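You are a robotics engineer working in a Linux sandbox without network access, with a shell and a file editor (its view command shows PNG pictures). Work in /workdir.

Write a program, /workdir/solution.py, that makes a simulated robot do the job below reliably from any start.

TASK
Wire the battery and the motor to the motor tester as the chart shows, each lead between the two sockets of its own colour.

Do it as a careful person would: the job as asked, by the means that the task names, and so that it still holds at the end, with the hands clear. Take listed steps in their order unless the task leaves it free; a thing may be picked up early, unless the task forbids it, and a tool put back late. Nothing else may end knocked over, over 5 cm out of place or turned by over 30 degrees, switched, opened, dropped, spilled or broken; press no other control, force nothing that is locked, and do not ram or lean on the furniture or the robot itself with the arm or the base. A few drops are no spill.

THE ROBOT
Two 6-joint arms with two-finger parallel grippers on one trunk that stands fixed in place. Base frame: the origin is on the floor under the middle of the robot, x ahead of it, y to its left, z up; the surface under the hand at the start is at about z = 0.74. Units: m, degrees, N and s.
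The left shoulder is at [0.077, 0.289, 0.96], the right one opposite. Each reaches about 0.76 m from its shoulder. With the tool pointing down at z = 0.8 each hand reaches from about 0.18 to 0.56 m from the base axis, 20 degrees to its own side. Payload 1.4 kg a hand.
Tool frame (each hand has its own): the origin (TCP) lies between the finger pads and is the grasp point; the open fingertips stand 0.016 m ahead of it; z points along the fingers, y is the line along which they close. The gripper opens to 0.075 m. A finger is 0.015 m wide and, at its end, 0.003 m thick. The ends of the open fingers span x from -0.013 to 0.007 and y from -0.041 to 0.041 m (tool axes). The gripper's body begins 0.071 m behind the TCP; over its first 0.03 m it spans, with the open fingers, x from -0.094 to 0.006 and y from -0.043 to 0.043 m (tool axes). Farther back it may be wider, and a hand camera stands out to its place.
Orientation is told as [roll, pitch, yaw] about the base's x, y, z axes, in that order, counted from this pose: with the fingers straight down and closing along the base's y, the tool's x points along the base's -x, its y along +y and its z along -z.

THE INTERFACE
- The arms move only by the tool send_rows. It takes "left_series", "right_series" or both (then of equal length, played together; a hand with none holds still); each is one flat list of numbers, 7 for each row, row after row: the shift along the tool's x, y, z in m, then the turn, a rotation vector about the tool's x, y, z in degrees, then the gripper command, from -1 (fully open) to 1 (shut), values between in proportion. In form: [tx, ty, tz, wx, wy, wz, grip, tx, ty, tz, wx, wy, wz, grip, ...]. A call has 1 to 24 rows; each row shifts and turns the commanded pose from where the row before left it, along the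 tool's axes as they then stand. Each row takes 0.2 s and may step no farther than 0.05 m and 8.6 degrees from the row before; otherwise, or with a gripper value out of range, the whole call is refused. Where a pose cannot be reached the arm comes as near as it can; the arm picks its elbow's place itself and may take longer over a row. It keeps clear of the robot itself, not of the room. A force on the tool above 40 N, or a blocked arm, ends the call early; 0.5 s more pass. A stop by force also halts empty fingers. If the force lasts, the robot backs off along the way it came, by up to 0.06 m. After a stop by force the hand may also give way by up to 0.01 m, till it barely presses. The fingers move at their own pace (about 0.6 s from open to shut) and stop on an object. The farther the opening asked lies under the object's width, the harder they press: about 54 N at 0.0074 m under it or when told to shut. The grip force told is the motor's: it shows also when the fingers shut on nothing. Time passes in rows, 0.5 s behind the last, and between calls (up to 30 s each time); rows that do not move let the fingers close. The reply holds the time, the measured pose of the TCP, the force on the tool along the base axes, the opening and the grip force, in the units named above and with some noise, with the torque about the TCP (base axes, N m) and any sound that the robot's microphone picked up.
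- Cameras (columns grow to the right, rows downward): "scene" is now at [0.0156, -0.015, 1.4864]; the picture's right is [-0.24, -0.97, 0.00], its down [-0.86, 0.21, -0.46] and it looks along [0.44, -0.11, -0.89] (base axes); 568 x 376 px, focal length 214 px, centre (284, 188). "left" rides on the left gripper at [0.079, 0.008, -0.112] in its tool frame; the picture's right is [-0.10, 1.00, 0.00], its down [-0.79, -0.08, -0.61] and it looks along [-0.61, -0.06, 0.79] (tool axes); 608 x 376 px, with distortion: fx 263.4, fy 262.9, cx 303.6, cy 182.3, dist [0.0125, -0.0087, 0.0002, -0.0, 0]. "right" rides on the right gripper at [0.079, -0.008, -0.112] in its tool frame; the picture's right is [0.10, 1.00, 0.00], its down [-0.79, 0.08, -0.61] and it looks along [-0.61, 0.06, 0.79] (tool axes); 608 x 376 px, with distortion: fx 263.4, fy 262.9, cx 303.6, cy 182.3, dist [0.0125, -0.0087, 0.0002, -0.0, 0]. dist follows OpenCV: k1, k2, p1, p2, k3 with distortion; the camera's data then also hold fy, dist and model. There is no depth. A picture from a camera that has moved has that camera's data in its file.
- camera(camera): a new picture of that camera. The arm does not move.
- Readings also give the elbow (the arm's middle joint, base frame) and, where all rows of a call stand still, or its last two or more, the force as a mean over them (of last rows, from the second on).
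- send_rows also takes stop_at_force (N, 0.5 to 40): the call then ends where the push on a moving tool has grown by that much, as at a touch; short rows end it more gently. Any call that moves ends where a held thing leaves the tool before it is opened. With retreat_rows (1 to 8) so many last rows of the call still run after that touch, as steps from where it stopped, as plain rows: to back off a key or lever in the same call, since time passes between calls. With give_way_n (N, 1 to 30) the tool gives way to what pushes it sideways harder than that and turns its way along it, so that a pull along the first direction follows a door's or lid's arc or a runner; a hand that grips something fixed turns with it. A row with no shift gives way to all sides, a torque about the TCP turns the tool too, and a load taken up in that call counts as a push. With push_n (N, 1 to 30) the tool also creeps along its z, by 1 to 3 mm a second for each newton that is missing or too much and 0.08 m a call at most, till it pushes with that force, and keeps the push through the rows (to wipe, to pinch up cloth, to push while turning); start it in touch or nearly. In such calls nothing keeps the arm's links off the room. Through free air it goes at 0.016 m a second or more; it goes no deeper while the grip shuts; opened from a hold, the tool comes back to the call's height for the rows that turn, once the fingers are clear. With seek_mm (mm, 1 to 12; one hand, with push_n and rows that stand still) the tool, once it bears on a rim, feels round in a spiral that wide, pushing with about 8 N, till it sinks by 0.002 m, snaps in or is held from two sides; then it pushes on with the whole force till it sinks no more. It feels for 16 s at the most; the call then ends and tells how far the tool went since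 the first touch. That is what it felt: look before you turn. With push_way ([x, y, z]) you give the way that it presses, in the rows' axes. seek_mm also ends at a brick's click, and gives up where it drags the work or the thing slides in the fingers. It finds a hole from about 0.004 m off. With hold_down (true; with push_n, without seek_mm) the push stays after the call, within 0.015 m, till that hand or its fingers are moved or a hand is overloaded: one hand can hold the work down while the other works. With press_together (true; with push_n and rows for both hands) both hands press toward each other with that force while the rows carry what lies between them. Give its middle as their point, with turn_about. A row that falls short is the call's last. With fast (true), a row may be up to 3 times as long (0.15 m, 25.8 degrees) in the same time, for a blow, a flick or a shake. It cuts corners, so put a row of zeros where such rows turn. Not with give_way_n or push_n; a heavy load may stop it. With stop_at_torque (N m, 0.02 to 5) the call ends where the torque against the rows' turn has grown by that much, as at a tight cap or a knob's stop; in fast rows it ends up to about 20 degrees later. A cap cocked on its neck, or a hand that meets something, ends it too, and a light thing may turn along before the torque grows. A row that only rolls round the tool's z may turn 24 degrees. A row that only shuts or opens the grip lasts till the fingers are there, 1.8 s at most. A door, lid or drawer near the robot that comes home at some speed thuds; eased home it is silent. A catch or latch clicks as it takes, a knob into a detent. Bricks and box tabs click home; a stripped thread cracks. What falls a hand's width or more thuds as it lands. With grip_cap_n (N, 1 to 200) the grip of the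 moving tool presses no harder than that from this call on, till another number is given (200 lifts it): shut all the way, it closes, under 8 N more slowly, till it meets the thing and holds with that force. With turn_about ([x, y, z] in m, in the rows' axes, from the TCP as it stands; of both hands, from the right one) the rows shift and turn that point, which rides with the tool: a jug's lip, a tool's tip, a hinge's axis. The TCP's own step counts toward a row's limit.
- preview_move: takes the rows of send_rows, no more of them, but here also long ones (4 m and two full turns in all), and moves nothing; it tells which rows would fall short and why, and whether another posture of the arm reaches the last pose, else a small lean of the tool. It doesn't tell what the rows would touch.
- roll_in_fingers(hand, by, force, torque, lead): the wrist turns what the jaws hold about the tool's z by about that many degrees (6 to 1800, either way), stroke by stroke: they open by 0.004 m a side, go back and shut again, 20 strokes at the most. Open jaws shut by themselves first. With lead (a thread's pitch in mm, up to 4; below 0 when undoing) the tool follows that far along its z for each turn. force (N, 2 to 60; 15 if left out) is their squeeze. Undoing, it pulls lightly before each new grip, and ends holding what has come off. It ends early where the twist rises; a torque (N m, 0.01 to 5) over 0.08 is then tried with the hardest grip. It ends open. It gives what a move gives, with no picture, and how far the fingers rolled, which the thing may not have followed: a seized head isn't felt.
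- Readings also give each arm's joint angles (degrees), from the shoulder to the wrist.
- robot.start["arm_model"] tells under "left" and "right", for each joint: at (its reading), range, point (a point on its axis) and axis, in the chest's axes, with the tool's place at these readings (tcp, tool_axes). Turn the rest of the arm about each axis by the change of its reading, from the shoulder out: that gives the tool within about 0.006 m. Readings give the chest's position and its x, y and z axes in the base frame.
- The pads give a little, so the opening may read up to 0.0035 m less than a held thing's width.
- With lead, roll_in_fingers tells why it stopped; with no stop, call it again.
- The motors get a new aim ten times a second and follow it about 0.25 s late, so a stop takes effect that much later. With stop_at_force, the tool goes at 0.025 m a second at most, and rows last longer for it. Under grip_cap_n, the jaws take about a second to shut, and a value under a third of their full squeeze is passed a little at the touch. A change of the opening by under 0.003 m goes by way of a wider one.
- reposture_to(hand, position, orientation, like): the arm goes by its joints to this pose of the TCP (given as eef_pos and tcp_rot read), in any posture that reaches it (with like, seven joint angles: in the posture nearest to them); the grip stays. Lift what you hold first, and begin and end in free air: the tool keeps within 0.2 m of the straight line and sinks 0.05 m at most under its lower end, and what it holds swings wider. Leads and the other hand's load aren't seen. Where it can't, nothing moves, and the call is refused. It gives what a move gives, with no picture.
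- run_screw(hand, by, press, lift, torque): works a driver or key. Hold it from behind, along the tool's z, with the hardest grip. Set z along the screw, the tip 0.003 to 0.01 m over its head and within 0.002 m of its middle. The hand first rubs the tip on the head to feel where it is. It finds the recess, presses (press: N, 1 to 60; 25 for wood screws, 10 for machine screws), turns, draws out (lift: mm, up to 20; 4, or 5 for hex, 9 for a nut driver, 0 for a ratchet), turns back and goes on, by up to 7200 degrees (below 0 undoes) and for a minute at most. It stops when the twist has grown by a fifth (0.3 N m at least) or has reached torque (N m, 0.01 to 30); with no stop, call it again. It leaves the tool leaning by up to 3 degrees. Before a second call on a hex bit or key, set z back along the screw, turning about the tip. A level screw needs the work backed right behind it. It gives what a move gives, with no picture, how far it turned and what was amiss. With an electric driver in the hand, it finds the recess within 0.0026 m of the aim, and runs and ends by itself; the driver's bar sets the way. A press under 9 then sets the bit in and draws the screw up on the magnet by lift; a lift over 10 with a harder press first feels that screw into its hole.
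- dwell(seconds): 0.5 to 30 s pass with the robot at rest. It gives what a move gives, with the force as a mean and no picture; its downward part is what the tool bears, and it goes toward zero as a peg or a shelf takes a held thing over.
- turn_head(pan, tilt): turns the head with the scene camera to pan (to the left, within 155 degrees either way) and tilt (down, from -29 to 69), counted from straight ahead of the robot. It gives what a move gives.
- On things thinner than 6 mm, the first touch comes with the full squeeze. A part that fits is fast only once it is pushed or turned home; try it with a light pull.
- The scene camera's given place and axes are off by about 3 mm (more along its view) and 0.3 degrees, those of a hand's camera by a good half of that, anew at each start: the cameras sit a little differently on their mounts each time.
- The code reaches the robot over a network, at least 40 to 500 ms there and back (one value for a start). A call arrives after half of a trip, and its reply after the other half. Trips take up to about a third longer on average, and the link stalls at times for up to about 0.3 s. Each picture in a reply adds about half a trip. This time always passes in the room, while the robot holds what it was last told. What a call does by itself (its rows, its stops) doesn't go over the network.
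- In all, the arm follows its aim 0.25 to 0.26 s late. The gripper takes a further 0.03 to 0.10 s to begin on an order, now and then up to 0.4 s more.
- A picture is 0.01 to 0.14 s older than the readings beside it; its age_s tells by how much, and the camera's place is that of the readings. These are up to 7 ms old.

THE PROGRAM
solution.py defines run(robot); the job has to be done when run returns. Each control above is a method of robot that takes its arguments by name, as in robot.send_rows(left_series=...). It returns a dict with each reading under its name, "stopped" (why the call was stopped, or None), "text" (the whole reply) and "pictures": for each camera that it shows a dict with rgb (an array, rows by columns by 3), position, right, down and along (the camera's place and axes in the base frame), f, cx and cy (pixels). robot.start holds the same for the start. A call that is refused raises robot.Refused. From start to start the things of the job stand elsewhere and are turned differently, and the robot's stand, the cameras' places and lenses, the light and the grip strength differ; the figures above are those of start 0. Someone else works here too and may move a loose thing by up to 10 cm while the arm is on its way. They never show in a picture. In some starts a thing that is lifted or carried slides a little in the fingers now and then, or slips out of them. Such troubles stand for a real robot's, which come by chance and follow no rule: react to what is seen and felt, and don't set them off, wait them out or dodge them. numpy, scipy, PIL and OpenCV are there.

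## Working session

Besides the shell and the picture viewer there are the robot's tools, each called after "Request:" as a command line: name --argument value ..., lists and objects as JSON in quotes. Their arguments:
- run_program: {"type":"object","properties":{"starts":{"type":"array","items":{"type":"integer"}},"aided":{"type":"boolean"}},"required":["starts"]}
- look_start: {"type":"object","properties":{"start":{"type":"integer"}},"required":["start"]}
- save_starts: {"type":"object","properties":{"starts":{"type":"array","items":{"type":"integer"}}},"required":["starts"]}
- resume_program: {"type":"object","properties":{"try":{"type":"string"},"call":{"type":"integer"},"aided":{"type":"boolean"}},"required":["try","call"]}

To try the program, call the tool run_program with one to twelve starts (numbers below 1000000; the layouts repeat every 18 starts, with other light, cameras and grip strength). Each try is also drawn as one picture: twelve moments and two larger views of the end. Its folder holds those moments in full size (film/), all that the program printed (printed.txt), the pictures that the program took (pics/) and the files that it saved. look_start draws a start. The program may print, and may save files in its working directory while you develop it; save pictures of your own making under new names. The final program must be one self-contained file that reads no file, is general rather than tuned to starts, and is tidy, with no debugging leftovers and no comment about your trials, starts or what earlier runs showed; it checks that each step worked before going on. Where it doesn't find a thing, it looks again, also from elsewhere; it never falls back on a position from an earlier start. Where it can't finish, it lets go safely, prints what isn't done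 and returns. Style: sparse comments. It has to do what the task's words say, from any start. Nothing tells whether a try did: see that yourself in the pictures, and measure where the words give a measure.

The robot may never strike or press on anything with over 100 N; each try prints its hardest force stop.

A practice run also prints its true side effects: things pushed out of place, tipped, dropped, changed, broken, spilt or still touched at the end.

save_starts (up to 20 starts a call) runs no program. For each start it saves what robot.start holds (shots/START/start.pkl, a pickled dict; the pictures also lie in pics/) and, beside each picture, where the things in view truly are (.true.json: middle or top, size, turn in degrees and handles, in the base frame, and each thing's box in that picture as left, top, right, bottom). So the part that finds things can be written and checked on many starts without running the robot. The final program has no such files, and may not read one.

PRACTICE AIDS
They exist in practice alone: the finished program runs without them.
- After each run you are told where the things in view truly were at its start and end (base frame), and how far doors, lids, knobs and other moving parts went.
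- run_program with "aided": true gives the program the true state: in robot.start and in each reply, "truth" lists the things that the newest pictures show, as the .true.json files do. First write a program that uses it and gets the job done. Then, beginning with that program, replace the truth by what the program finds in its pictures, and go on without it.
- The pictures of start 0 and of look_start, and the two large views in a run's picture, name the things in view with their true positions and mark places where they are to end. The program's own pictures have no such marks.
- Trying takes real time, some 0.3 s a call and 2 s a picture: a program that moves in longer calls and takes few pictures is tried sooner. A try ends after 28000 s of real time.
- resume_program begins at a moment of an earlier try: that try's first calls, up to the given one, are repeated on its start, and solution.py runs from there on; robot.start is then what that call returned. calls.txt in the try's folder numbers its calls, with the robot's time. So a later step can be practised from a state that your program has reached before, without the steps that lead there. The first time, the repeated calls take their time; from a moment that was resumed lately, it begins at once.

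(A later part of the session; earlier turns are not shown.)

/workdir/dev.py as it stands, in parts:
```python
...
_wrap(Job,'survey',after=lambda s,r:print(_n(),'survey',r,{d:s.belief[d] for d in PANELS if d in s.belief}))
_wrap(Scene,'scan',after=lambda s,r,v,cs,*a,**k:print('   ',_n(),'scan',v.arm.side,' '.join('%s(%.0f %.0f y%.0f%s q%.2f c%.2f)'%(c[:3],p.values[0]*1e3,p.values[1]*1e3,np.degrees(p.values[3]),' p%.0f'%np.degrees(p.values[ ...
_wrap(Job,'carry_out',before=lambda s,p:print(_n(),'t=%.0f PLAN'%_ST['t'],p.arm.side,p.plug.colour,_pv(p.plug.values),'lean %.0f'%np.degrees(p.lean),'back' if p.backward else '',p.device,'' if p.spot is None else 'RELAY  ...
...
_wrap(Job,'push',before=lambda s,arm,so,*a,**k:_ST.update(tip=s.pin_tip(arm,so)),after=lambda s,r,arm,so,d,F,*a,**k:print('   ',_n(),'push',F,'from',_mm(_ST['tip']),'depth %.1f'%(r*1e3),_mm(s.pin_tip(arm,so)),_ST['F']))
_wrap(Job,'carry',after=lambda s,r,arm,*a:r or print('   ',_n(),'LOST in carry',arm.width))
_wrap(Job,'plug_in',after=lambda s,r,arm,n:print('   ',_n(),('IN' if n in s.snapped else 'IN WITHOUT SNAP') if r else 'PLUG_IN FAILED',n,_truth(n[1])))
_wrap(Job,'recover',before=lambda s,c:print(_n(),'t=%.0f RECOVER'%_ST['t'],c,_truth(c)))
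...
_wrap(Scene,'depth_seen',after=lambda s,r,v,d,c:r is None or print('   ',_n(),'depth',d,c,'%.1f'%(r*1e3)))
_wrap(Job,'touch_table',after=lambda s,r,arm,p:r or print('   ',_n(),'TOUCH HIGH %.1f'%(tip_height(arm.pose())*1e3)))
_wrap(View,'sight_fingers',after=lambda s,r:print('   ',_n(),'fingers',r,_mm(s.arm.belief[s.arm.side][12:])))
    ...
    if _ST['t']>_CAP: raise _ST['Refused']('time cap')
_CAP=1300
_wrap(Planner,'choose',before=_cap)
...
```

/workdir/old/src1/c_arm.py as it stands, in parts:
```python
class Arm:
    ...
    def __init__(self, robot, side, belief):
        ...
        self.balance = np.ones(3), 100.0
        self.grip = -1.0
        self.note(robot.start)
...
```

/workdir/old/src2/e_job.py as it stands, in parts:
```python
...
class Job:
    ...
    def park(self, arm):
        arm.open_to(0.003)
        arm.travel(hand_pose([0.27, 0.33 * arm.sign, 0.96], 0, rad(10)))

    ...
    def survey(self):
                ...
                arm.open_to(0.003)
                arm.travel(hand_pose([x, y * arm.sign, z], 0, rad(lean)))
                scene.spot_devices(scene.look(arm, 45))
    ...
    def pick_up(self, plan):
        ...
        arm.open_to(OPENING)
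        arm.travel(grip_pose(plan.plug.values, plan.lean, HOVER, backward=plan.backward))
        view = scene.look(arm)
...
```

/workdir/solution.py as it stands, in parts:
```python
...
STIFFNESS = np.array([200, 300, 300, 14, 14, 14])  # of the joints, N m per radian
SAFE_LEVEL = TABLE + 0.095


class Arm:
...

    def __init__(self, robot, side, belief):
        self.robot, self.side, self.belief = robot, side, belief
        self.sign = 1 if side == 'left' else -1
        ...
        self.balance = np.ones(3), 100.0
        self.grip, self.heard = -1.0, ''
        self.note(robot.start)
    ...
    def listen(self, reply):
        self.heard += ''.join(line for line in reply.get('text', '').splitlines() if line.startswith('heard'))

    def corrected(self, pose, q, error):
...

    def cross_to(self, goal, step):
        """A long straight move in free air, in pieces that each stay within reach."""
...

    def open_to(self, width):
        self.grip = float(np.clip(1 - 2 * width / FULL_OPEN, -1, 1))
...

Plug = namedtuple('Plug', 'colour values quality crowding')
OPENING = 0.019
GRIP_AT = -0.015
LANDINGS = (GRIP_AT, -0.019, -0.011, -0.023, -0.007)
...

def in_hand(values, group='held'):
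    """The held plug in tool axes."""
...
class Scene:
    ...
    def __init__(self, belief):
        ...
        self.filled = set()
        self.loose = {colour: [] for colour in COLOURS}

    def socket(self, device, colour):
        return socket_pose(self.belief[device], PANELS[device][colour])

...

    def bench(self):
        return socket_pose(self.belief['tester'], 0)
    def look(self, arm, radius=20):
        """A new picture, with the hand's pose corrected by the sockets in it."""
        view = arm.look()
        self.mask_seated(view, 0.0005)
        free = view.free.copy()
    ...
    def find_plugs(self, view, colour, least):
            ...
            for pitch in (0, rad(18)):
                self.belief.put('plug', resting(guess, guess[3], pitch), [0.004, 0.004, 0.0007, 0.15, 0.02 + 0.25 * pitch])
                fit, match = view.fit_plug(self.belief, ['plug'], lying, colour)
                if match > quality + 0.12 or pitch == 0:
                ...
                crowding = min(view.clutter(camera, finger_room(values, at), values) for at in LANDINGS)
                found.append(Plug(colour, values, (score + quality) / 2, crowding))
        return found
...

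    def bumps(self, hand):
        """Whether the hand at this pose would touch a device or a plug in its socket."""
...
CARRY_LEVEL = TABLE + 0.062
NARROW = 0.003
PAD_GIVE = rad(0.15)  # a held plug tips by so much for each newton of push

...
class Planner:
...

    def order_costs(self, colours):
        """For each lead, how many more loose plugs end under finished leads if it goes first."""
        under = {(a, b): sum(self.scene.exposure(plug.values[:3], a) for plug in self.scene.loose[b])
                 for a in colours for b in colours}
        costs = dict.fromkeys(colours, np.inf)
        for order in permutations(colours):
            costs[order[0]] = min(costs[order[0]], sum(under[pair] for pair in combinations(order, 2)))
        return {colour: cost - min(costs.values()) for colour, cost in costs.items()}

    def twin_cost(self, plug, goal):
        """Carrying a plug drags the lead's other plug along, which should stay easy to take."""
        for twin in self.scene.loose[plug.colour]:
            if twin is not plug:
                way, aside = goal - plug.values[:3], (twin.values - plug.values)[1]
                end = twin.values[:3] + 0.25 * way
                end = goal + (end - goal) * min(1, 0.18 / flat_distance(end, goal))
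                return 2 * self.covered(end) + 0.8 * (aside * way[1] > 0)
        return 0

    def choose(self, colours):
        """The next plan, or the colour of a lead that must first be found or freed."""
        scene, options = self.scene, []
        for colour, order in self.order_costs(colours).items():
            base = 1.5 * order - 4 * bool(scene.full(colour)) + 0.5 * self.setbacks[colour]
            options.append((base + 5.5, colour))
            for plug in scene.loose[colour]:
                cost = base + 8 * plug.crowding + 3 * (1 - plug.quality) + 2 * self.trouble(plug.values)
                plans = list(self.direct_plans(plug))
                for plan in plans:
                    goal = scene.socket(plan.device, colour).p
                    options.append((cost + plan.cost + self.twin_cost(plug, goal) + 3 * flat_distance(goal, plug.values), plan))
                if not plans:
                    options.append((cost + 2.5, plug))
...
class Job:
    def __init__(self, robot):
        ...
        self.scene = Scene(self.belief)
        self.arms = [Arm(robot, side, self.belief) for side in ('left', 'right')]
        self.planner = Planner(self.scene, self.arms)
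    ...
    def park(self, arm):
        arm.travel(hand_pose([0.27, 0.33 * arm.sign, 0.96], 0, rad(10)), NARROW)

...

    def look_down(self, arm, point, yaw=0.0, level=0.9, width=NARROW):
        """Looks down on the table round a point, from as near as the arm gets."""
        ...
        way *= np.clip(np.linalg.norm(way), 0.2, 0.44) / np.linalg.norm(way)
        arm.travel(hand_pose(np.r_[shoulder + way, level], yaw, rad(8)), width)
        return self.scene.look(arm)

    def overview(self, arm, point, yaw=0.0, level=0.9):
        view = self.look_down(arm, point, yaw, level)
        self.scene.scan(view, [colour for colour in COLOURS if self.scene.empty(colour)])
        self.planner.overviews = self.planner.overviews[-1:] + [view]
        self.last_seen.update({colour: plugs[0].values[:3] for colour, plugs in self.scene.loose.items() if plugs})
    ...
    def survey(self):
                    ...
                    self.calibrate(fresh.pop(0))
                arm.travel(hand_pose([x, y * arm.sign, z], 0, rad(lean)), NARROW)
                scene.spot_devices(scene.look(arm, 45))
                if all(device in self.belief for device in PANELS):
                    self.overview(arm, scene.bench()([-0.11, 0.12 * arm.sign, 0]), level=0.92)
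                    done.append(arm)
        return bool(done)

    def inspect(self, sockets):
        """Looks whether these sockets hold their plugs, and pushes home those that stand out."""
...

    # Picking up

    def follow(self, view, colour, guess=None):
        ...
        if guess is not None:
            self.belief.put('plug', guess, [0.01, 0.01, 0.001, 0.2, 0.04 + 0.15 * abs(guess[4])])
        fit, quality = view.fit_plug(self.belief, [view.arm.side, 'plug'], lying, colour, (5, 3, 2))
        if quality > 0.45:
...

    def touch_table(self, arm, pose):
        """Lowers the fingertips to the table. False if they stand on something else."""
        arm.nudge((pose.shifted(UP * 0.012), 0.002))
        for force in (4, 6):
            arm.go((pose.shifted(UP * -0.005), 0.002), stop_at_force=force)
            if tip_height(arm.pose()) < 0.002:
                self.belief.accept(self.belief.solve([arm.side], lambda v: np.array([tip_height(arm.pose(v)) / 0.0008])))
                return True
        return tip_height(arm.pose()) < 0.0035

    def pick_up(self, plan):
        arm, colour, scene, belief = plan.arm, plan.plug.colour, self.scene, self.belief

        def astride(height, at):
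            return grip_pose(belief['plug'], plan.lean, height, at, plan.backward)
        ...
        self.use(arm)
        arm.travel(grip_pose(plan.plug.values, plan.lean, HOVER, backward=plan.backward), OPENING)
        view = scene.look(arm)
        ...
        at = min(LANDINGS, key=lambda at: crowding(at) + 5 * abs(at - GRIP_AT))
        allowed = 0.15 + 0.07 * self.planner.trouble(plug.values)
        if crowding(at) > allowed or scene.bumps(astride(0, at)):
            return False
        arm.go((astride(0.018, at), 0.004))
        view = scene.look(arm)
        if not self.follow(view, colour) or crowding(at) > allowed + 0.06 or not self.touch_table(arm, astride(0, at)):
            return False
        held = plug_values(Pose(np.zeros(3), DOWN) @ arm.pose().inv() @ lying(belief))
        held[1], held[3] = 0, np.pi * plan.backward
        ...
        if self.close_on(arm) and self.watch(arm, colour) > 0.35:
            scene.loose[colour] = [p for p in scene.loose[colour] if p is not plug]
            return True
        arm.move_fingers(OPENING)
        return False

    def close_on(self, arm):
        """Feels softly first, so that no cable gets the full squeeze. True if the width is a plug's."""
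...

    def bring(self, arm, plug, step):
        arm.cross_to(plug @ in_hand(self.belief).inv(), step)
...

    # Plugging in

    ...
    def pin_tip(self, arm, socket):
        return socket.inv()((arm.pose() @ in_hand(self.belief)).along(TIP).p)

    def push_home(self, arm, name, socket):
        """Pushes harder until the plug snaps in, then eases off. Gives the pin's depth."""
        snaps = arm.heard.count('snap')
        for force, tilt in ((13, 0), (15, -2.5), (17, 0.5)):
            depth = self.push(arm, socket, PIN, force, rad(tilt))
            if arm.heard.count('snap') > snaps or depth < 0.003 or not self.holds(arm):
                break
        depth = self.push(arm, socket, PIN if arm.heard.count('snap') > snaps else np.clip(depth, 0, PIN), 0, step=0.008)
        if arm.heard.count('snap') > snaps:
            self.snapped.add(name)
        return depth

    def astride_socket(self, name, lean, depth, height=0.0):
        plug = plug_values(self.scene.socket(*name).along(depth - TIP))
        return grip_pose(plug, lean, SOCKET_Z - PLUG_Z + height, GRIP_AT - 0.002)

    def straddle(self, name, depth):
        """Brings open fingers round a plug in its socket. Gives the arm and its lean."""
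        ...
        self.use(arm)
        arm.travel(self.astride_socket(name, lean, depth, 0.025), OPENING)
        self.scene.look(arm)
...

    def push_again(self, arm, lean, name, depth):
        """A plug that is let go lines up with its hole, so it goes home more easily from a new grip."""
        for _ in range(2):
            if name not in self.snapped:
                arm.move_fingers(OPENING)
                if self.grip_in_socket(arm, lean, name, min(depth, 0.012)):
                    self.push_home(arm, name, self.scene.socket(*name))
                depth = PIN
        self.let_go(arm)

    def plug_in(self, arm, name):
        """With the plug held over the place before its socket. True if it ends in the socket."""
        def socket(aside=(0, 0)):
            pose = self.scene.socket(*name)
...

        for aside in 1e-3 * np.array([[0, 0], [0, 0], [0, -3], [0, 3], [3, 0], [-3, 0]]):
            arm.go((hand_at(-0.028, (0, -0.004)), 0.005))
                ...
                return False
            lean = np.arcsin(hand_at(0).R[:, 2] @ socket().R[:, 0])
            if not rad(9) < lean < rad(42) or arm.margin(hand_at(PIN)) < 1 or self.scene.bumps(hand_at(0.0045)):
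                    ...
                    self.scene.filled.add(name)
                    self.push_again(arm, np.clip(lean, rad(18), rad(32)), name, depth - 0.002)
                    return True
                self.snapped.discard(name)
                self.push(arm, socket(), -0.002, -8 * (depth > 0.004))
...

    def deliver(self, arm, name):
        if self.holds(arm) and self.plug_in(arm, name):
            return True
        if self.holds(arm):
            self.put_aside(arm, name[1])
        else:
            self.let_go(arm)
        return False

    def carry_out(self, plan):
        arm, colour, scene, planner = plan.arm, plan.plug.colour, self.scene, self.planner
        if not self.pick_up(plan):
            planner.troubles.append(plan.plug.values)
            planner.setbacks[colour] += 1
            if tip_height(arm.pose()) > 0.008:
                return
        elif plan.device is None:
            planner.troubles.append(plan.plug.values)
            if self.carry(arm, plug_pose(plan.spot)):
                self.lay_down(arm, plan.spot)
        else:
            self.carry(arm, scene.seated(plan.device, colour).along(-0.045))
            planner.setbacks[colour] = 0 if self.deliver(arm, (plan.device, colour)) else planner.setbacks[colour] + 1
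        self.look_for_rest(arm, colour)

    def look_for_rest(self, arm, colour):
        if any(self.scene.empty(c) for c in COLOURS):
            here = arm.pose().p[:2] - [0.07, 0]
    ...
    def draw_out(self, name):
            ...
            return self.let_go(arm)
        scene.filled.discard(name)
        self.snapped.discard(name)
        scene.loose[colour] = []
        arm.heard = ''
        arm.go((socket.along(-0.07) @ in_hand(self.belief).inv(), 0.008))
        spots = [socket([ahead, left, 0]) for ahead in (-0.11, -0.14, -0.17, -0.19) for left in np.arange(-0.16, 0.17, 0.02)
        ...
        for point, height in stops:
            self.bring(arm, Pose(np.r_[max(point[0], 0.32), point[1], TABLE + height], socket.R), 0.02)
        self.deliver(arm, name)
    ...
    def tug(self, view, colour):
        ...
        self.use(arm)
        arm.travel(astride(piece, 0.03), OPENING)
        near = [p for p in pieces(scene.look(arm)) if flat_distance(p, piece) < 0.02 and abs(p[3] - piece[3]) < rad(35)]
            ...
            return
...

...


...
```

```bash
cd /workdir; cat > e5.py <<'E'
from ed import *
sub('b',"""        return {(upper, lower):(line[upper] * line[lower] * (seen[upper] - seen[lower])).max() for upper, lower in permutations(colours, 2)}
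""","""        return {(upper, lower) for upper, lower in permutations(colours, 2)
                if (line[upper] * line[lower] * (seen[upper] - seen[lower])).max() > 0.7}
""")
# sounds
sub('c','def __init__(self, robot, side, belief):\n        self.robot, self.side, self.belief = robot, side, belief','def __init__(self, robot, side, belief, sounds):\n        self.robot, self.side, self.belief, self.sounds = robot, side, belief, sounds')
sub('c',"self.grip, self.heard = -1.0, ''","self.grip = -1.0")
sub('c',"""        self.heard += ''.join(line for line in reply.get('text', '').splitlines() if line.startswith('heard'))
""","""        heard = ' '.join(line for line in reply.get('text', '').splitlines() if line.startswith('heard'))
        self.sounds.update(snap=heard.count('snap'), pop=heard.count('pop'))
""")
between('c','    def cross_to(self','    def open_to(','''    def cross_to(self, goal, step, **options):
        """A long straight move, in pieces that each stay within reach."""
        stops = [self.pose(), goal]
        if abs(heading(goal) - heading(stops[0])) > rad(150):
            stops.insert(1, hand_pose((goal.p + stops[0].p) / 2, (heading(goal) + heading(stops[0])) / 2, rad(15)))
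        legs = []
        for a, b in zip(stops, stops[1:]):
            distance, angle = a.apart(b)
            count = int(1 + max(distance / 0.085, angle / rad(27)))
            legs += [(a.toward(b, (k + 1) / count), step) for k in range(count)]
        return self.go(*legs, **options)

    def travel(self, goal, width=OPENING):
        """Up, across and down. The fingers go to that width only once they are clear of the leads."""
        here = self.pose()
        if here.p[2] < SAFE_LEVEL - 0.01:
            self.go((here.raised(SAFE_LEVEL), 0.02))
        self.open_to(width)
        for _ in range(2):
            if self.cross_to(goal.raised(SAFE_LEVEL), 0.045):
                break
        if goal.p[2] < SAFE_LEVEL:
            self.go((goal, 0.008))

''')
sub('c',"SAFE_LEVEL = TABLE + 0.095\n","SAFE_LEVEL = TABLE + 0.095\nOPENING = 0.019\n")
sub('d',"OPENING = 0.019\n","")
sub('d',"Plug = namedtuple('Plug', 'colour values quality crowding')","Plug = namedtuple('Plug', 'colour values quality crowding cover')")
sub('d',"found.append(Plug(colour, values, (score + quality) / 2, crowding))","found.append(Plug(colour, values, (score + quality) / 2, crowding, view.cover(camera, plug_pose(values), colour)))")
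sub('d',"""def in_hand(values""","""def on_table(values):
    return [(values['plug'][2] - resting(values['plug'], 0, abs(values['plug'][4]))[2]) / 0.0009]


def in_hand(values""")
sub('d',"""[0.004, 0.004, 0.0007, 0.15, 0.02 + 0.25 * pitch])
                fit, match = view.fit_plug(self.belief, ['plug'], lying, colour)""","""[0.004, 0.004, 0.0015, 0.15, 0.02 + 0.25 * pitch])
                fit, match = view.fit_plug(self.belief, ['plug'], lying, colour, extra=on_table)""")
sub('d',"""        self.loose = {colour: [] for colour in COLOURS}
""","""        self.loose = {colour: [] for colour in COLOURS}
        self.layers = set()
        self.located = set()
""")
sub('d',"""        view = arm.look()
        if arm.grip == 1:""","""        view, self.located = arm.look(), set()
        if arm.grip == 1:""")
sub('d',"view.located = {","self.located = {")
sub('b',"        self.located = set()\n","")
sub('d',"""    def bumps(self, hand):""","""    def overhang(self, point, sockets):
        """How surely plugs in these sockets would bar the way down to that point."""
        places = [self.socket(*socket).inv()(point) for socket in sockets]
        return max([ramp(abs(left), 0.05, 0.025) * ramp(ahead, -0.11, -0.06) for ahead, left, _ in places], default=0)

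    def bumps(self, hand):""")

# planner
sub('e',"NARROW = 0.003\n","")
between('e','    def order_costs(','    def choose(','''    def order_costs(self, colours):
        """For each lead, how many more loose plugs end under finished leads or are dragged along if it goes first."""
        scene, harm = self.scene, {}
        for a, b in product(colours, colours):
            harm[a, b] = sum(scene.exposure(plug.values[:3], a) for plug in scene.loose[b])
            if (b, a) in scene.layers:
                ways = [abs(plug.values[1] - scene.socket(device, a).p[1]) for plug in scene.loose[a] for device in scene.empty(a)]
                harm[a, b] += 3 * ramp(np.mean(ways or [0.15]), 0.05, 0.18)
        costs = dict.fromkeys(colours, np.inf)
        for order in permutations(colours):
            costs[order[0]] = min(costs[order[0]], sum(harm[pair] for pair in combinations(order, 2)))
        return {colour: cost - min(costs.values()) for colour, cost in costs.items()}

    def twin_cost(self, plug, socket):
        """Carrying a plug drags the lead's other plug along, which should stay easy to take."""
        goal = self.scene.seated(*socket).p
        for twin in self.scene.loose[plug.colour]:
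            if twin is not plug:
                way, aside = goal - plug.values[:3], (twin.values - plug.values)[1]
                end = twin.values[:3] + way * [0.1 + 0.4 * ramp(abs(way[1]), 0.06, 0.01), 0.15, 0]
                end = goal + (end - goal) * min(1, 0.19 / flat_distance(end, goal))
                return (2.5 * self.scene.overhang(end, self.scene.filled | {socket}) + self.covered(end)
                        + 0.8 * ramp(np.sign(aside) * way[1], 0, 0.04))
        return 0

''')
sub('e',"cost = base + 8 * plug.crowding + 3","cost = base + 8 * plug.crowding + 5 * plug.cover + 3")
sub('e',"""                    goal = scene.socket(plan.device, colour).p
                    options.append((cost + plan.cost + self.twin_cost(plug, goal) + 3 * flat_distance(goal, plug.values), plan))
""","""                    socket = plan.device, colour
                    way = flat_distance(scene.socket(*socket).p, plug.values)
                    options.append((cost + plan.cost + self.twin_cost(plug, socket) + 3 * way, plan))
""")
sub('e',"""        self.arms = [Arm(robot, side, self.belief) for side in ('left', 'right')]""","""        self.sounds = Counter()
        self.arms = [Arm(robot, side, self.belief, self.sounds) for side in ('left', 'right')]""")
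sub('e',"0.96], 0, rad(10)), NARROW)","0.96], 0, rad(10)))")
sub('e',"level=0.9, width=NARROW):","level=0.9, width=OPENING):")
sub('e',"""        arm.travel(hand_pose(np.r_[shoulder + way, level], yaw, rad(8)), width)
""","""        x, y = shoulder + way
        arm.travel(hand_pose([max(x, 0.25), y, level], yaw, rad(np.interp(x, (0.26, 0.33), (-8, 8)))), width)
""")
sub('e',"""        self.scene.scan(view, [colour for colour in COLOURS if self.scene.empty(colour)])
""","""        self.scene.scan(view, self.scene.unfinished())
        self.scene.layers |= view.crossings(view.camera(self.belief), self.scene.unfinished(), self.scene.bench().p[0] - 0.02)
""")
sub('d',"""    def bench(self):""","""    def unfinished(self):
        return [colour for colour in COLOURS if self.empty(colour)]

    def bench(self):""")
sub('e',"0, rad(lean)), NARROW)","0, rad(lean)))")
sub('e',"""                    self.overview(arm, scene.bench()([-0.11, 0.12 * arm.sign, 0]), level=0.92)
""","""                    point = scene.bench()([-0.11, 0.12 * arm.sign, 0])
                    if point[0] > 0.33:
                        self.overview(arm, np.array([0.28, point[1]]), level=0.91)
                    self.overview(arm, point, level=0.92)
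""")
between('e','    def inspect(self','    # Picking up','''    def unlatched(self):
        """How many plugs are in sockets without having snapped in, going by the sounds."""
        return len(self.scene.filled) - self.sounds['snap'] + self.sounds['pop']

    def depths(self, sockets):
        """How deep the pins are in these sockets, 0 for a plug that is gone. A doubtful one is seen twice."""
        scene, seen = self.scene, {socket: [] for socket in sockets}
        for socket, (ahead, left, yaw) in product(sockets, ((0.01, 0, 0), (-0.02, 0.03, -20), (-0.02, -0.03, 20))):
            if len(seen[socket]) < 2 and max(seen[socket], default=0) < 0.013:
                point = scene.socket(*socket)([ahead, left, 0])
                view = self.look_down(self.arm_near(point), point, rad(yaw), 0.875, FULL_OPEN)
                for other in sockets:
                    depth = scene.depth_seen(view, *other) if flat_distance(scene.socket(*other).p, point) < 0.1 else None
                    seen[other] += [] if depth is None else [depth]
        return {socket: np.mean([d for d in depths if d] or [0]) for socket, depths in seen.items() if depths}

    def inspect(self, sockets):
        """Looks whether these sockets hold their plugs, and pushes home those that are not fast."""
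        scene, depths = self.scene, self.depths(sockets)
        for socket, depth in depths.items():
            if depth == 0:
                self.strike(socket)
            else:
                scene.filled.add(socket)
        for socket in sorted(scene.filled & set(sockets), key=lambda s: (s in self.snapped, depths.get(s, 0.013), s)):
            depth = depths.get(socket, PIN)
            if self.unlatched() > 0 or depth < 0.0123:
                arm, lean = self.straddle(socket, depth)
                self.push_again(arm, lean, socket, depth)
                self.let_go(arm)

    def strike(self, socket):
        """Notes that this socket is empty."""
        if socket in self.scene.filled:
            self.last_seen[socket[1]] = self.scene.socket(*socket).along(-0.07).p
        self.scene.filled.discard(socket)
        self.snapped.discard(socket)

''')
sub('e',"""[0.01, 0.01, 0.001, 0.2, 0.04 + 0.15 * abs(guess[4])])
        fit, quality = view.fit_plug(self.belief, [view.arm.side, 'plug'], lying, colour, (5, 3, 2))""","""[0.01, 0.01, 0.002, 0.2, 0.04 + 0.15 * abs(guess[4])])
        fit, quality = view.fit_plug(self.belief, [view.arm.side, 'plug'], lying, colour, (5, 3, 2), on_table)""")
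between('e','    def touch_table(self','    def pick_up(','''    def touch_table(self, arm, pose):
        """Lowers the fingertips till they touch. Gives how far over the expected table that was."""
        arm.nudge((pose.shifted(UP * 0.012), 0.002))
        for force in (4, 6):
            arm.go((pose.shifted(UP * -0.005), 0.002), stop_at_force=force)
            miss = tip_height(arm.pose())
            if miss < 0.002:
                break
        if miss < 0.007:
            self.belief.loosen(arm.side, np.r_[np.full(6, abs(miss) * (abs(miss) > 0.003)), np.zeros(9)])
            self.belief.accept(self.belief.solve([arm.side], lambda v: np.array([tip_height(arm.pose(v)) / 0.0008])))
        return miss

''')
sub('e',"backward=plan.backward), OPENING)","backward=plan.backward))")
sub('e',"""        arm.go((astride(0.018, at), 0.004))
        view = scene.look(arm)
        if not self.follow(view, colour) or crowding(at) > allowed + 0.06 or not self.touch_table(arm, astride(0, at)):
            return False
""","""        for attempt in range(3):
            arm.go((astride(0.018, at), 0.004))
            view = scene.look(arm)
            if not self.follow(view, colour, belief['plug'] if attempt else None) or crowding(at) > allowed + 0.06:
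                return False
            miss = abs(self.touch_table(arm, astride(0, at)))
            if not 0.003 < miss < 0.007:
                break
        if miss > 0.003:
            return False
""")
sub('e',"""            scene.loose[colour] = [p for p in scene.loose[colour] if p is not plug]
            return True
        arm.move_fingers(OPENING)
        return False
""","""            scene.loose[colour] = [p for p in scene.loose[colour] if p is not plug]
            scene.layers = {pair for pair in scene.layers if colour not in pair}
            return True
        self.let_go(arm)
        return False
""")
between('e','    def bring(self','    # Plugging in','''    def bring(self, arm, plug, step=0.02):
        """Takes the held plug to this pose. False if it slips out or is held back, as by a hooked lead."""
        goal, left = plug @ in_hand(self.belief).inv(), np.inf
        while not arm.cross_to(goal, step, stop_at_force=SNAG) and self.holds(arm):
            before, left = left, np.dot(arm.pose().apart(goal), (1, 0.05))
            if left > before - 0.015:
                return False
        return self.holds(arm)

    def carry(self, arm, goal):
        """Draws the held plug out from under whatever lies on its pin and takes it over goal."""
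        back = self.held(arm).along(-0.018).shifted(UP * 0.012)
        self.bring(arm, back, 0.006)
        return all(self.holds(arm) and self.bring(arm, pose.raised(CARRY_LEVEL)) for pose in (self.held(arm), goal))

    def held(self, arm):
        return arm.pose() @ in_hand(self.belief)

    def lay_down(self, arm, spot):
        hand = spot @ in_hand(self.belief).inv()
        arm.go((hand.shifted(UP * (0.014 - tip_height(hand))), 0.008), stop_at_force=SNAG)
        arm.go((hand.shifted(UP * (0.002 - tip_height(hand))), 0.003), stop_at_force=4)
        self.let_go(arm)

    def put_aside(self, arm, colour, near):
        """Lays the held plug down at a free place near that point, to be gripped afresh."""
        if self.holds(arm):
            ahead = self.scene.bench().inv()(self.held(arm).p)[0]
            if ahead > -0.06:
                self.bring(arm, self.held(arm).shifted(-self.scene.bench().R[:, 0] * min(0.03, ahead + 0.06)), 0.012)
            spots = sorted(self.planner.free_spots(colour), key=lambda s: s[0] + 20 * flat_distance(s[1], near))
            reached = (plug_pose(spot) for _, spot in spots if arm.margin(plug_pose(spot) @ in_hand(self.belief).inv()) > 4)
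            spot = next(reached, self.held(arm))
            if self.bring(arm, self.held(arm).raised(CARRY_LEVEL)) and self.bring(arm, spot.raised(CARRY_LEVEL)):
                return self.lay_down(arm, spot)
        if self.holds(arm):
            return self.lay_down(arm, self.held(arm))
        self.let_go(arm)

    def let_go(self, arm):
        """The fingers open wide only above the neighbours, so that a wedged plug drops out."""
        arm.move_fingers(OPENING)
        hand = arm.pose()
        arm.go((hand.shifted(-0.018 * hand.R[:, 2]), 0.005))
        arm.move_fingers(0.042)

''')
sub('e',"PAD_GIVE =","SNAG = 9\nPAD_GIVE =")
sub('e',"return socket.inv()((arm.pose() @ in_hand(self.belief)).along(TIP).p)","return socket.inv()(self.held(arm).along(TIP).p)")
between('e','    def push_home(','    def astride_socket(','''    def push_home(self, arm, name, socket):
        """Pushes in several ways until the plug snaps in, then to the very end, and eases off. Gives the pin's depth."""
        snaps = self.sounds['snap']
        for force, tilt in ((13, 0), (15, -2.5), (17, 0.5), (3, 0), (16, -1.5)):
            depth = self.push(arm, socket, PIN, force, rad(tilt))
            if self.sounds['snap'] > snaps:
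                self.push(arm, socket, PIN, 16, rad(-1))
                depth = PIN
                break
            if depth < 0.003 or not self.holds(arm):
                break
        depth = self.push(arm, socket, np.clip(depth, 0, PIN), 0, step=0.008)
        if self.sounds['snap'] > snaps:
            self.snapped.add(name)
        return depth

''')
sub('e',"depth, 0.025), OPENING)","depth, 0.025))")
between('e','    def push_again(','    def plug_in(','''    def push_again(self, arm, lean, name, depth):
        """A plug that is let go lines up with its hole, so it goes home more easily from a new grip."""
        for _ in range(2):
            arm.move_fingers(OPENING)
            if self.grip_in_socket(arm, lean, name, min(depth, 0.012)):
                self.push_home(arm, name, self.scene.socket(*name))
            elif arm.width < 0.007:
                return self.strike(name)
            if name in self.snapped:
                return
            depth = PIN

''')
between('e',"        for aside in 1e-3 * np.array([[0, 0], [0, 0]","            lean = np.arcsin","""        for attempt, aside in enumerate(1e-3 * np.array([[0, 0], [0, 0], [0, -3], [0, 3], [3, 0], [-3, 0]])):
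            before = socket((0, -0.004)).along(-0.028 - 0.01 * (attempt % 3) - TIP)
            if not self.bring(arm, before, 0.005) or self.watch(arm, name[1]) < 0.35:
                return False
            if name[0] not in self.scene.located:
                continue
""")
sub('e',"""                    self.push_again(arm, np.clip(lean, rad(18), rad(32)), name, depth - 0.002)
                    return True
""","""                    if name not in self.snapped:
                        self.push_again(arm, np.clip(lean, rad(18), rad(32)), name, depth - 0.002)
                    return True
""")
between('e','    def deliver(','    def look_for_rest(','''    def deliver(self, arm, name):
        if self.holds(arm) and self.plug_in(arm, name):
            self.let_go(arm)
            return True
        self.put_aside(arm, name[1], self.scene.socket(*name).along(-0.07).p)
        return False

    def carry_out(self, plan):
        arm, colour, scene, planner = plan.arm, plan.plug.colour, self.scene, self.planner
        goal = scene.seated(plan.device, colour).along(-0.045) if plan.device else plug_pose(plan.spot)
        planner.troubles.append(plan.plug.values)
        planner.setbacks[colour] += 1
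        if not self.pick_up(plan):
            if arm.width < 0.03 and tip_height(arm.pose()) > 0.008:
                return
        elif not self.carry(arm, goal):
            self.put_aside(arm, colour, plan.plug.values)
        elif plan.device is None:
            planner.setbacks[colour] -= 1
            self.lay_down(arm, goal)
        elif self.deliver(arm, (plan.device, colour)):
            planner.troubles.pop()
            planner.setbacks[colour] = 0
        self.look_for_rest(arm, colour)

''')
sub('e',"allowed = 0.15 + 0.07 * self.planner.trouble(plug.values)","allowed = 0.08 + 0.07 * max(1, self.planner.trouble(plug.values))")
sub('e',"        if any(self.scene.empty(c) for c in COLOURS):","        if self.scene.unfinished():")
sub('e',"""        scene.filled.discard(name)
        self.snapped.discard(name)
        scene.loose[colour] = []
        arm.heard = ''
""","""        self.strike(name)
        scene.loose[colour] = []
""")
sub('e',"TABLE + height], socket.R), 0.02)","TABLE + height], socket.R))")
sub('e',"astride(piece, 0.03), OPENING)","astride(piece, 0.03))")
sub('e',"if piece is None or not self.touch_table(arm, astride(piece, 0)):","if piece is None or self.touch_table(arm, astride(piece, 0)) > 0.007:")
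sub('e',"arm.go((astride(piece, 0.012), 0.004), (astride(end, 0.012), 0.008), (astride(end, 0.004), 0.004))","arm.go((astride(piece, 0.012), 0.004), (astride(end, 0.012), 0.008), (astride(end, 0.004), 0.004), stop_at_force=SNAG)")
between('e','        checked = False\n        for _ in range(70)','    def finish(','''        checked, doubts = False, 0
        for _ in range(80):
            if self.unlatched() > doubts or not (scene.unfinished() or checked):
                self.inspect([socket for socket in SOCKETS if socket in scene.filled])
                checked, doubts = True, self.unlatched()
            elif not scene.unfinished():
                return
            else:
                step = self.planner.choose(scene.unfinished())
                if isinstance(step, Plan):
                    self.carry_out(step)
                else:
                    self.recover(step)
                checked, doubts = False, min(doubts, self.unlatched())

''')
sub('e',"""            elif (device, colour) not in self.snapped:
                print(f'Not sure: the {colour} plug is in the {device}, but was not heard to snap in.')
""","""        if self.unlatched() > 0:
            print(f'Not sure: {self.unlatched()} of the plugs in the sockets did not snap in.')
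""")
sub('dev.py',"_wrap(Job,'touch_table',after=lambda s,r,arm,p:r or print('   ',_n(),'TOUCH HIGH %.1f'%(tip_height(arm.pose())*1e3)))","_wrap(Job,'touch_table',after=lambda s,r,arm,p:abs(r)<0.003 or print('   ',_n(),'TOUCH HIGH %.1f'%(r*1e3)))\n_wrap(Job,'put_aside',before=lambda s,arm,c,n:print('   ',_n(),'ASIDE',c))\n_wrap(Job,'bring',after=lambda s,r,arm,*a:r or print('   ',_n(),'BRING FAILED w %.1f'%(arm.width*1e3)))\n_wrap(Job,'push_again',before=lambda s,arm,l,n,d:print('   ',_n(),'AGAIN',n,'%.1f'%(d*1e3),s.unlatched()))\n_wrap(View,'crossings',after=lambda s,r,*a:r and print('   ',_n(),'layers',r))")
sub('dev.py',"_wrap(Job,'carry',after=lambda s,r,arm,*a:r or print('   ',_n(),'LOST in carry',arm.width))\n","")
sub('dev.py',"q%.2f c%.2f)'","q%.2f c%.2f v%.2f)'")
sub('dev.py',"p.quality,p.crowding)","p.quality,p.crowding,p.cover)")
sub('dev.py',"_CAP=1300","_CAP=1700")
sub('ev.sh','LOST|','ASIDE|AGAIN|')
E
python3 e5.py && cat src/*.py dev.py > solution.py && python3 -m pyflakes solution.py 2>/dev/null | head; grep -n "heard\|NARROW" src/*.py; python3 -c "
from rp import *
R=Run('015_start9')
j=R.job
for i in (4,6):
    v=R.view(i,True);j.scene.scan(v,S.COLOURS);j.scene.layers|=v.crossings(v.camera(j.belief),S.COLOURS,0.52);j.planner.overviews.append(v)
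j.planner.active=j.arms[0]
print(j.scene.layers,j.planner.order_costs(list(S.COLOURS)),{c:[(p.values.round(3),round(p.cover,2)) for p in ps] for c,ps in j.scene.loose.items()});print(j.planner.choose(list(S.COLOURS)))"
```

```text
src/c_arm.py:16:        self.grip, self.heard = -1.0, ''
src/c_arm.py:32:        self.heard += ''.join(line for line in reply.get('text', '').splitlines() if line.startswith('heard'))
src/e_job.py:7:NARROW = 0.003
src/e_job.py:153:        arm.travel(hand_pose([0.27, 0.33 * arm.sign, 0.96], 0, rad(10)), NARROW)
src/e_job.py:164:    def look_down(self, arm, point, yaw=0.0, level=0.9, width=NARROW):
src/e_job.py:194:                arm.travel(hand_pose([x, y * arm.sign, z], 0, rad(lean)), NARROW)
src/e_job.py:378:        snaps = arm.heard.count('snap')
src/e_job.py:381:            if arm.heard.count('snap') > snaps or depth < 0.003 or not self.holds(arm):
src/e_job.py:383:        depth = self.push(arm, socket, PIN if arm.heard.count('snap') > snaps else np.clip(depth, 0, PIN), 0, step=0.008)
src/e_job.py:384:        if arm.heard.count('snap') > snaps:
src/e_job.py:526:        arm.heard = ''
src/e_job.py:587:            if any('pop' in arm.heard for arm in self.arms) or not missing and not checked:
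src/e_job.py:589:                    arm.heard = ''
src/e_job.py:611:                print(f'Not sure: the {colour} plug is in the {device}, but was not heard to snap in.')  File "/workdir/e5.py", line 60
    sub('d',"""    def bumps(self, hand):""","""    def overhang(self, point, sockets):
                                             ^^^^^^^^^^^^^^^^^^^^^^^^^^^^^^^^^^^^^^^^^^
SyntaxError: invalid syntax. Perhaps you forgot a comma?
Traceback (most recent call last):
  File "<string>", line 6, in <module>
    v=R.view(i,True);j.scene.scan(v,S.COLOURS);j.scene.layers|=v.crossings(v.camera(j.belief),S.COLOURS,0.52);j.planner.overviews.append(v)
                                               ^^^^^^^^^^^^^^
AttributeError: 'Scene' object has no attribute 'layers'
```

```bash
cd /workdir; python3 - <<'E'
s=open('e5.py').read()
a=s.index('''sub('d',"""    def bumps(self, hand):""","""    def overhang''');b=s.index('# planner')
s=s[:a]+"""sub('d','    def bumps(self, hand):','''    def overhang(self, point, sockets):
        \"\"\"How surely plugs in these sockets would bar the way down to that point.\"\"\"
        places = [self.socket(*socket).inv()(point) for socket in sockets]
        return max([ramp(abs(left), 0.05, 0.025) * ramp(ahead, -0.11, -0.06) for ahead, left, _ in places], default=0)

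    def bumps(self, hand):''')
"""+s[b:]
open('e5.py','w').write(s)
E
python3 e5.py && cat src/*.py dev.py > solution.py; grep -n "heard\|NARROW" src/*.py; python3 -c "
from rp import *
R=Run('015_start9')
j=R.job
for i in (4,6):
    v=R.view(i,True);j.scene.scan(v,S.COLOURS);j.scene.layers|=v.crossings(v.camera(j.belief),S.COLOURS,0.52);j.planner.overviews.append(v)
j.planner.active=j.arms[0]
print(j.scene.layers,j.planner.order_costs(list(S.COLOURS)),{c:[(p.values.round(3),round(p.cover,2)) for p in ps] for c,ps in j.scene.loose.items()});print(j.planner.choose(list(S.COLOURS)))"
```

```text
src/c_arm.py:33:        heard = ' '.join(line for line in reply.get('text', '').splitlines() if line.startswith('heard'))
src/c_arm.py:34:        self.sounds.update(snap=heard.count('snap'), pop=heard.count('pop'))
{('red', 'orange')} {'red': np.float64(0.0), 'black': np.float64(3.0), 'blue': np.float64(0.6726872361585592), 'yellow': np.float64(1.5506003998307332), 'orange': np.float64(2.9240845701548555)} {'red': [(array([ 0.446,  0.106,  0.746, -0.21 ,  0.006]), np.float32(0.0)), (array([ 0.434,  0.054,  0.746, -0.267,  0.001]), np.float32(0.0))], 'black': [(array([ 0.557,  0.352,  0.746, -0.181,  0.005]), np.float32(0.0)), (array([ 0.548,  0.306,  0.746, -0.175,  0.008]), np.float32(0.0))], 'blue': [(array([ 0.481, -0.014,  0.746, -0.298,  0.002]), np.float32(0.0)), (array([ 0.496,  0.031,  0.746, -0.309,  0.   ]), np.float32(0.0))], 'yellow': [(array([ 0.467, -0.18 ,  0.746, -0.559,  0.003]), np.float32(0.0)), (array([ 0.492, -0.139,  0.746, -0.551,  0.002]), np.float32(0.0))], 'orange': [(array([0.459, 0.152, 0.746, 0.58 , 0.   ]), np.float32(0.0)), (array([0.429, 0.193, 0.746, 0.6  , 0.005]), np.float32(0.0))]}
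Plan(cost=np.float64(0.0), arm=<S.Arm object at 0x7f14e064d2b0>, plug=Plug(colour='red', values=array([ 0.4457,  0.1056,  0.746 , -0.21  ,  0.0059]), quality=np.float64(0.9684545695781708), crowding=np.float64(0.08912532291715107), cover=np.float32(0.0)), lean=np.float64(0.3490658503988659), backward=False, device='tester', spot=None)
```

```bash
cd /workdir; python3 - <<'E'
from ed import *
sub('e',"""            if arm.grip == 1:
                self.let_go(arm)
""","""            if arm.grip == 1:
                self.lay_down(arm, self.held(arm))
""")
E
cat src/*.py dev.py > solution.py; python3 -c "import solution"; rm -f trace.txt; rm -rf log __pycache__
```

```text
(no output)
```

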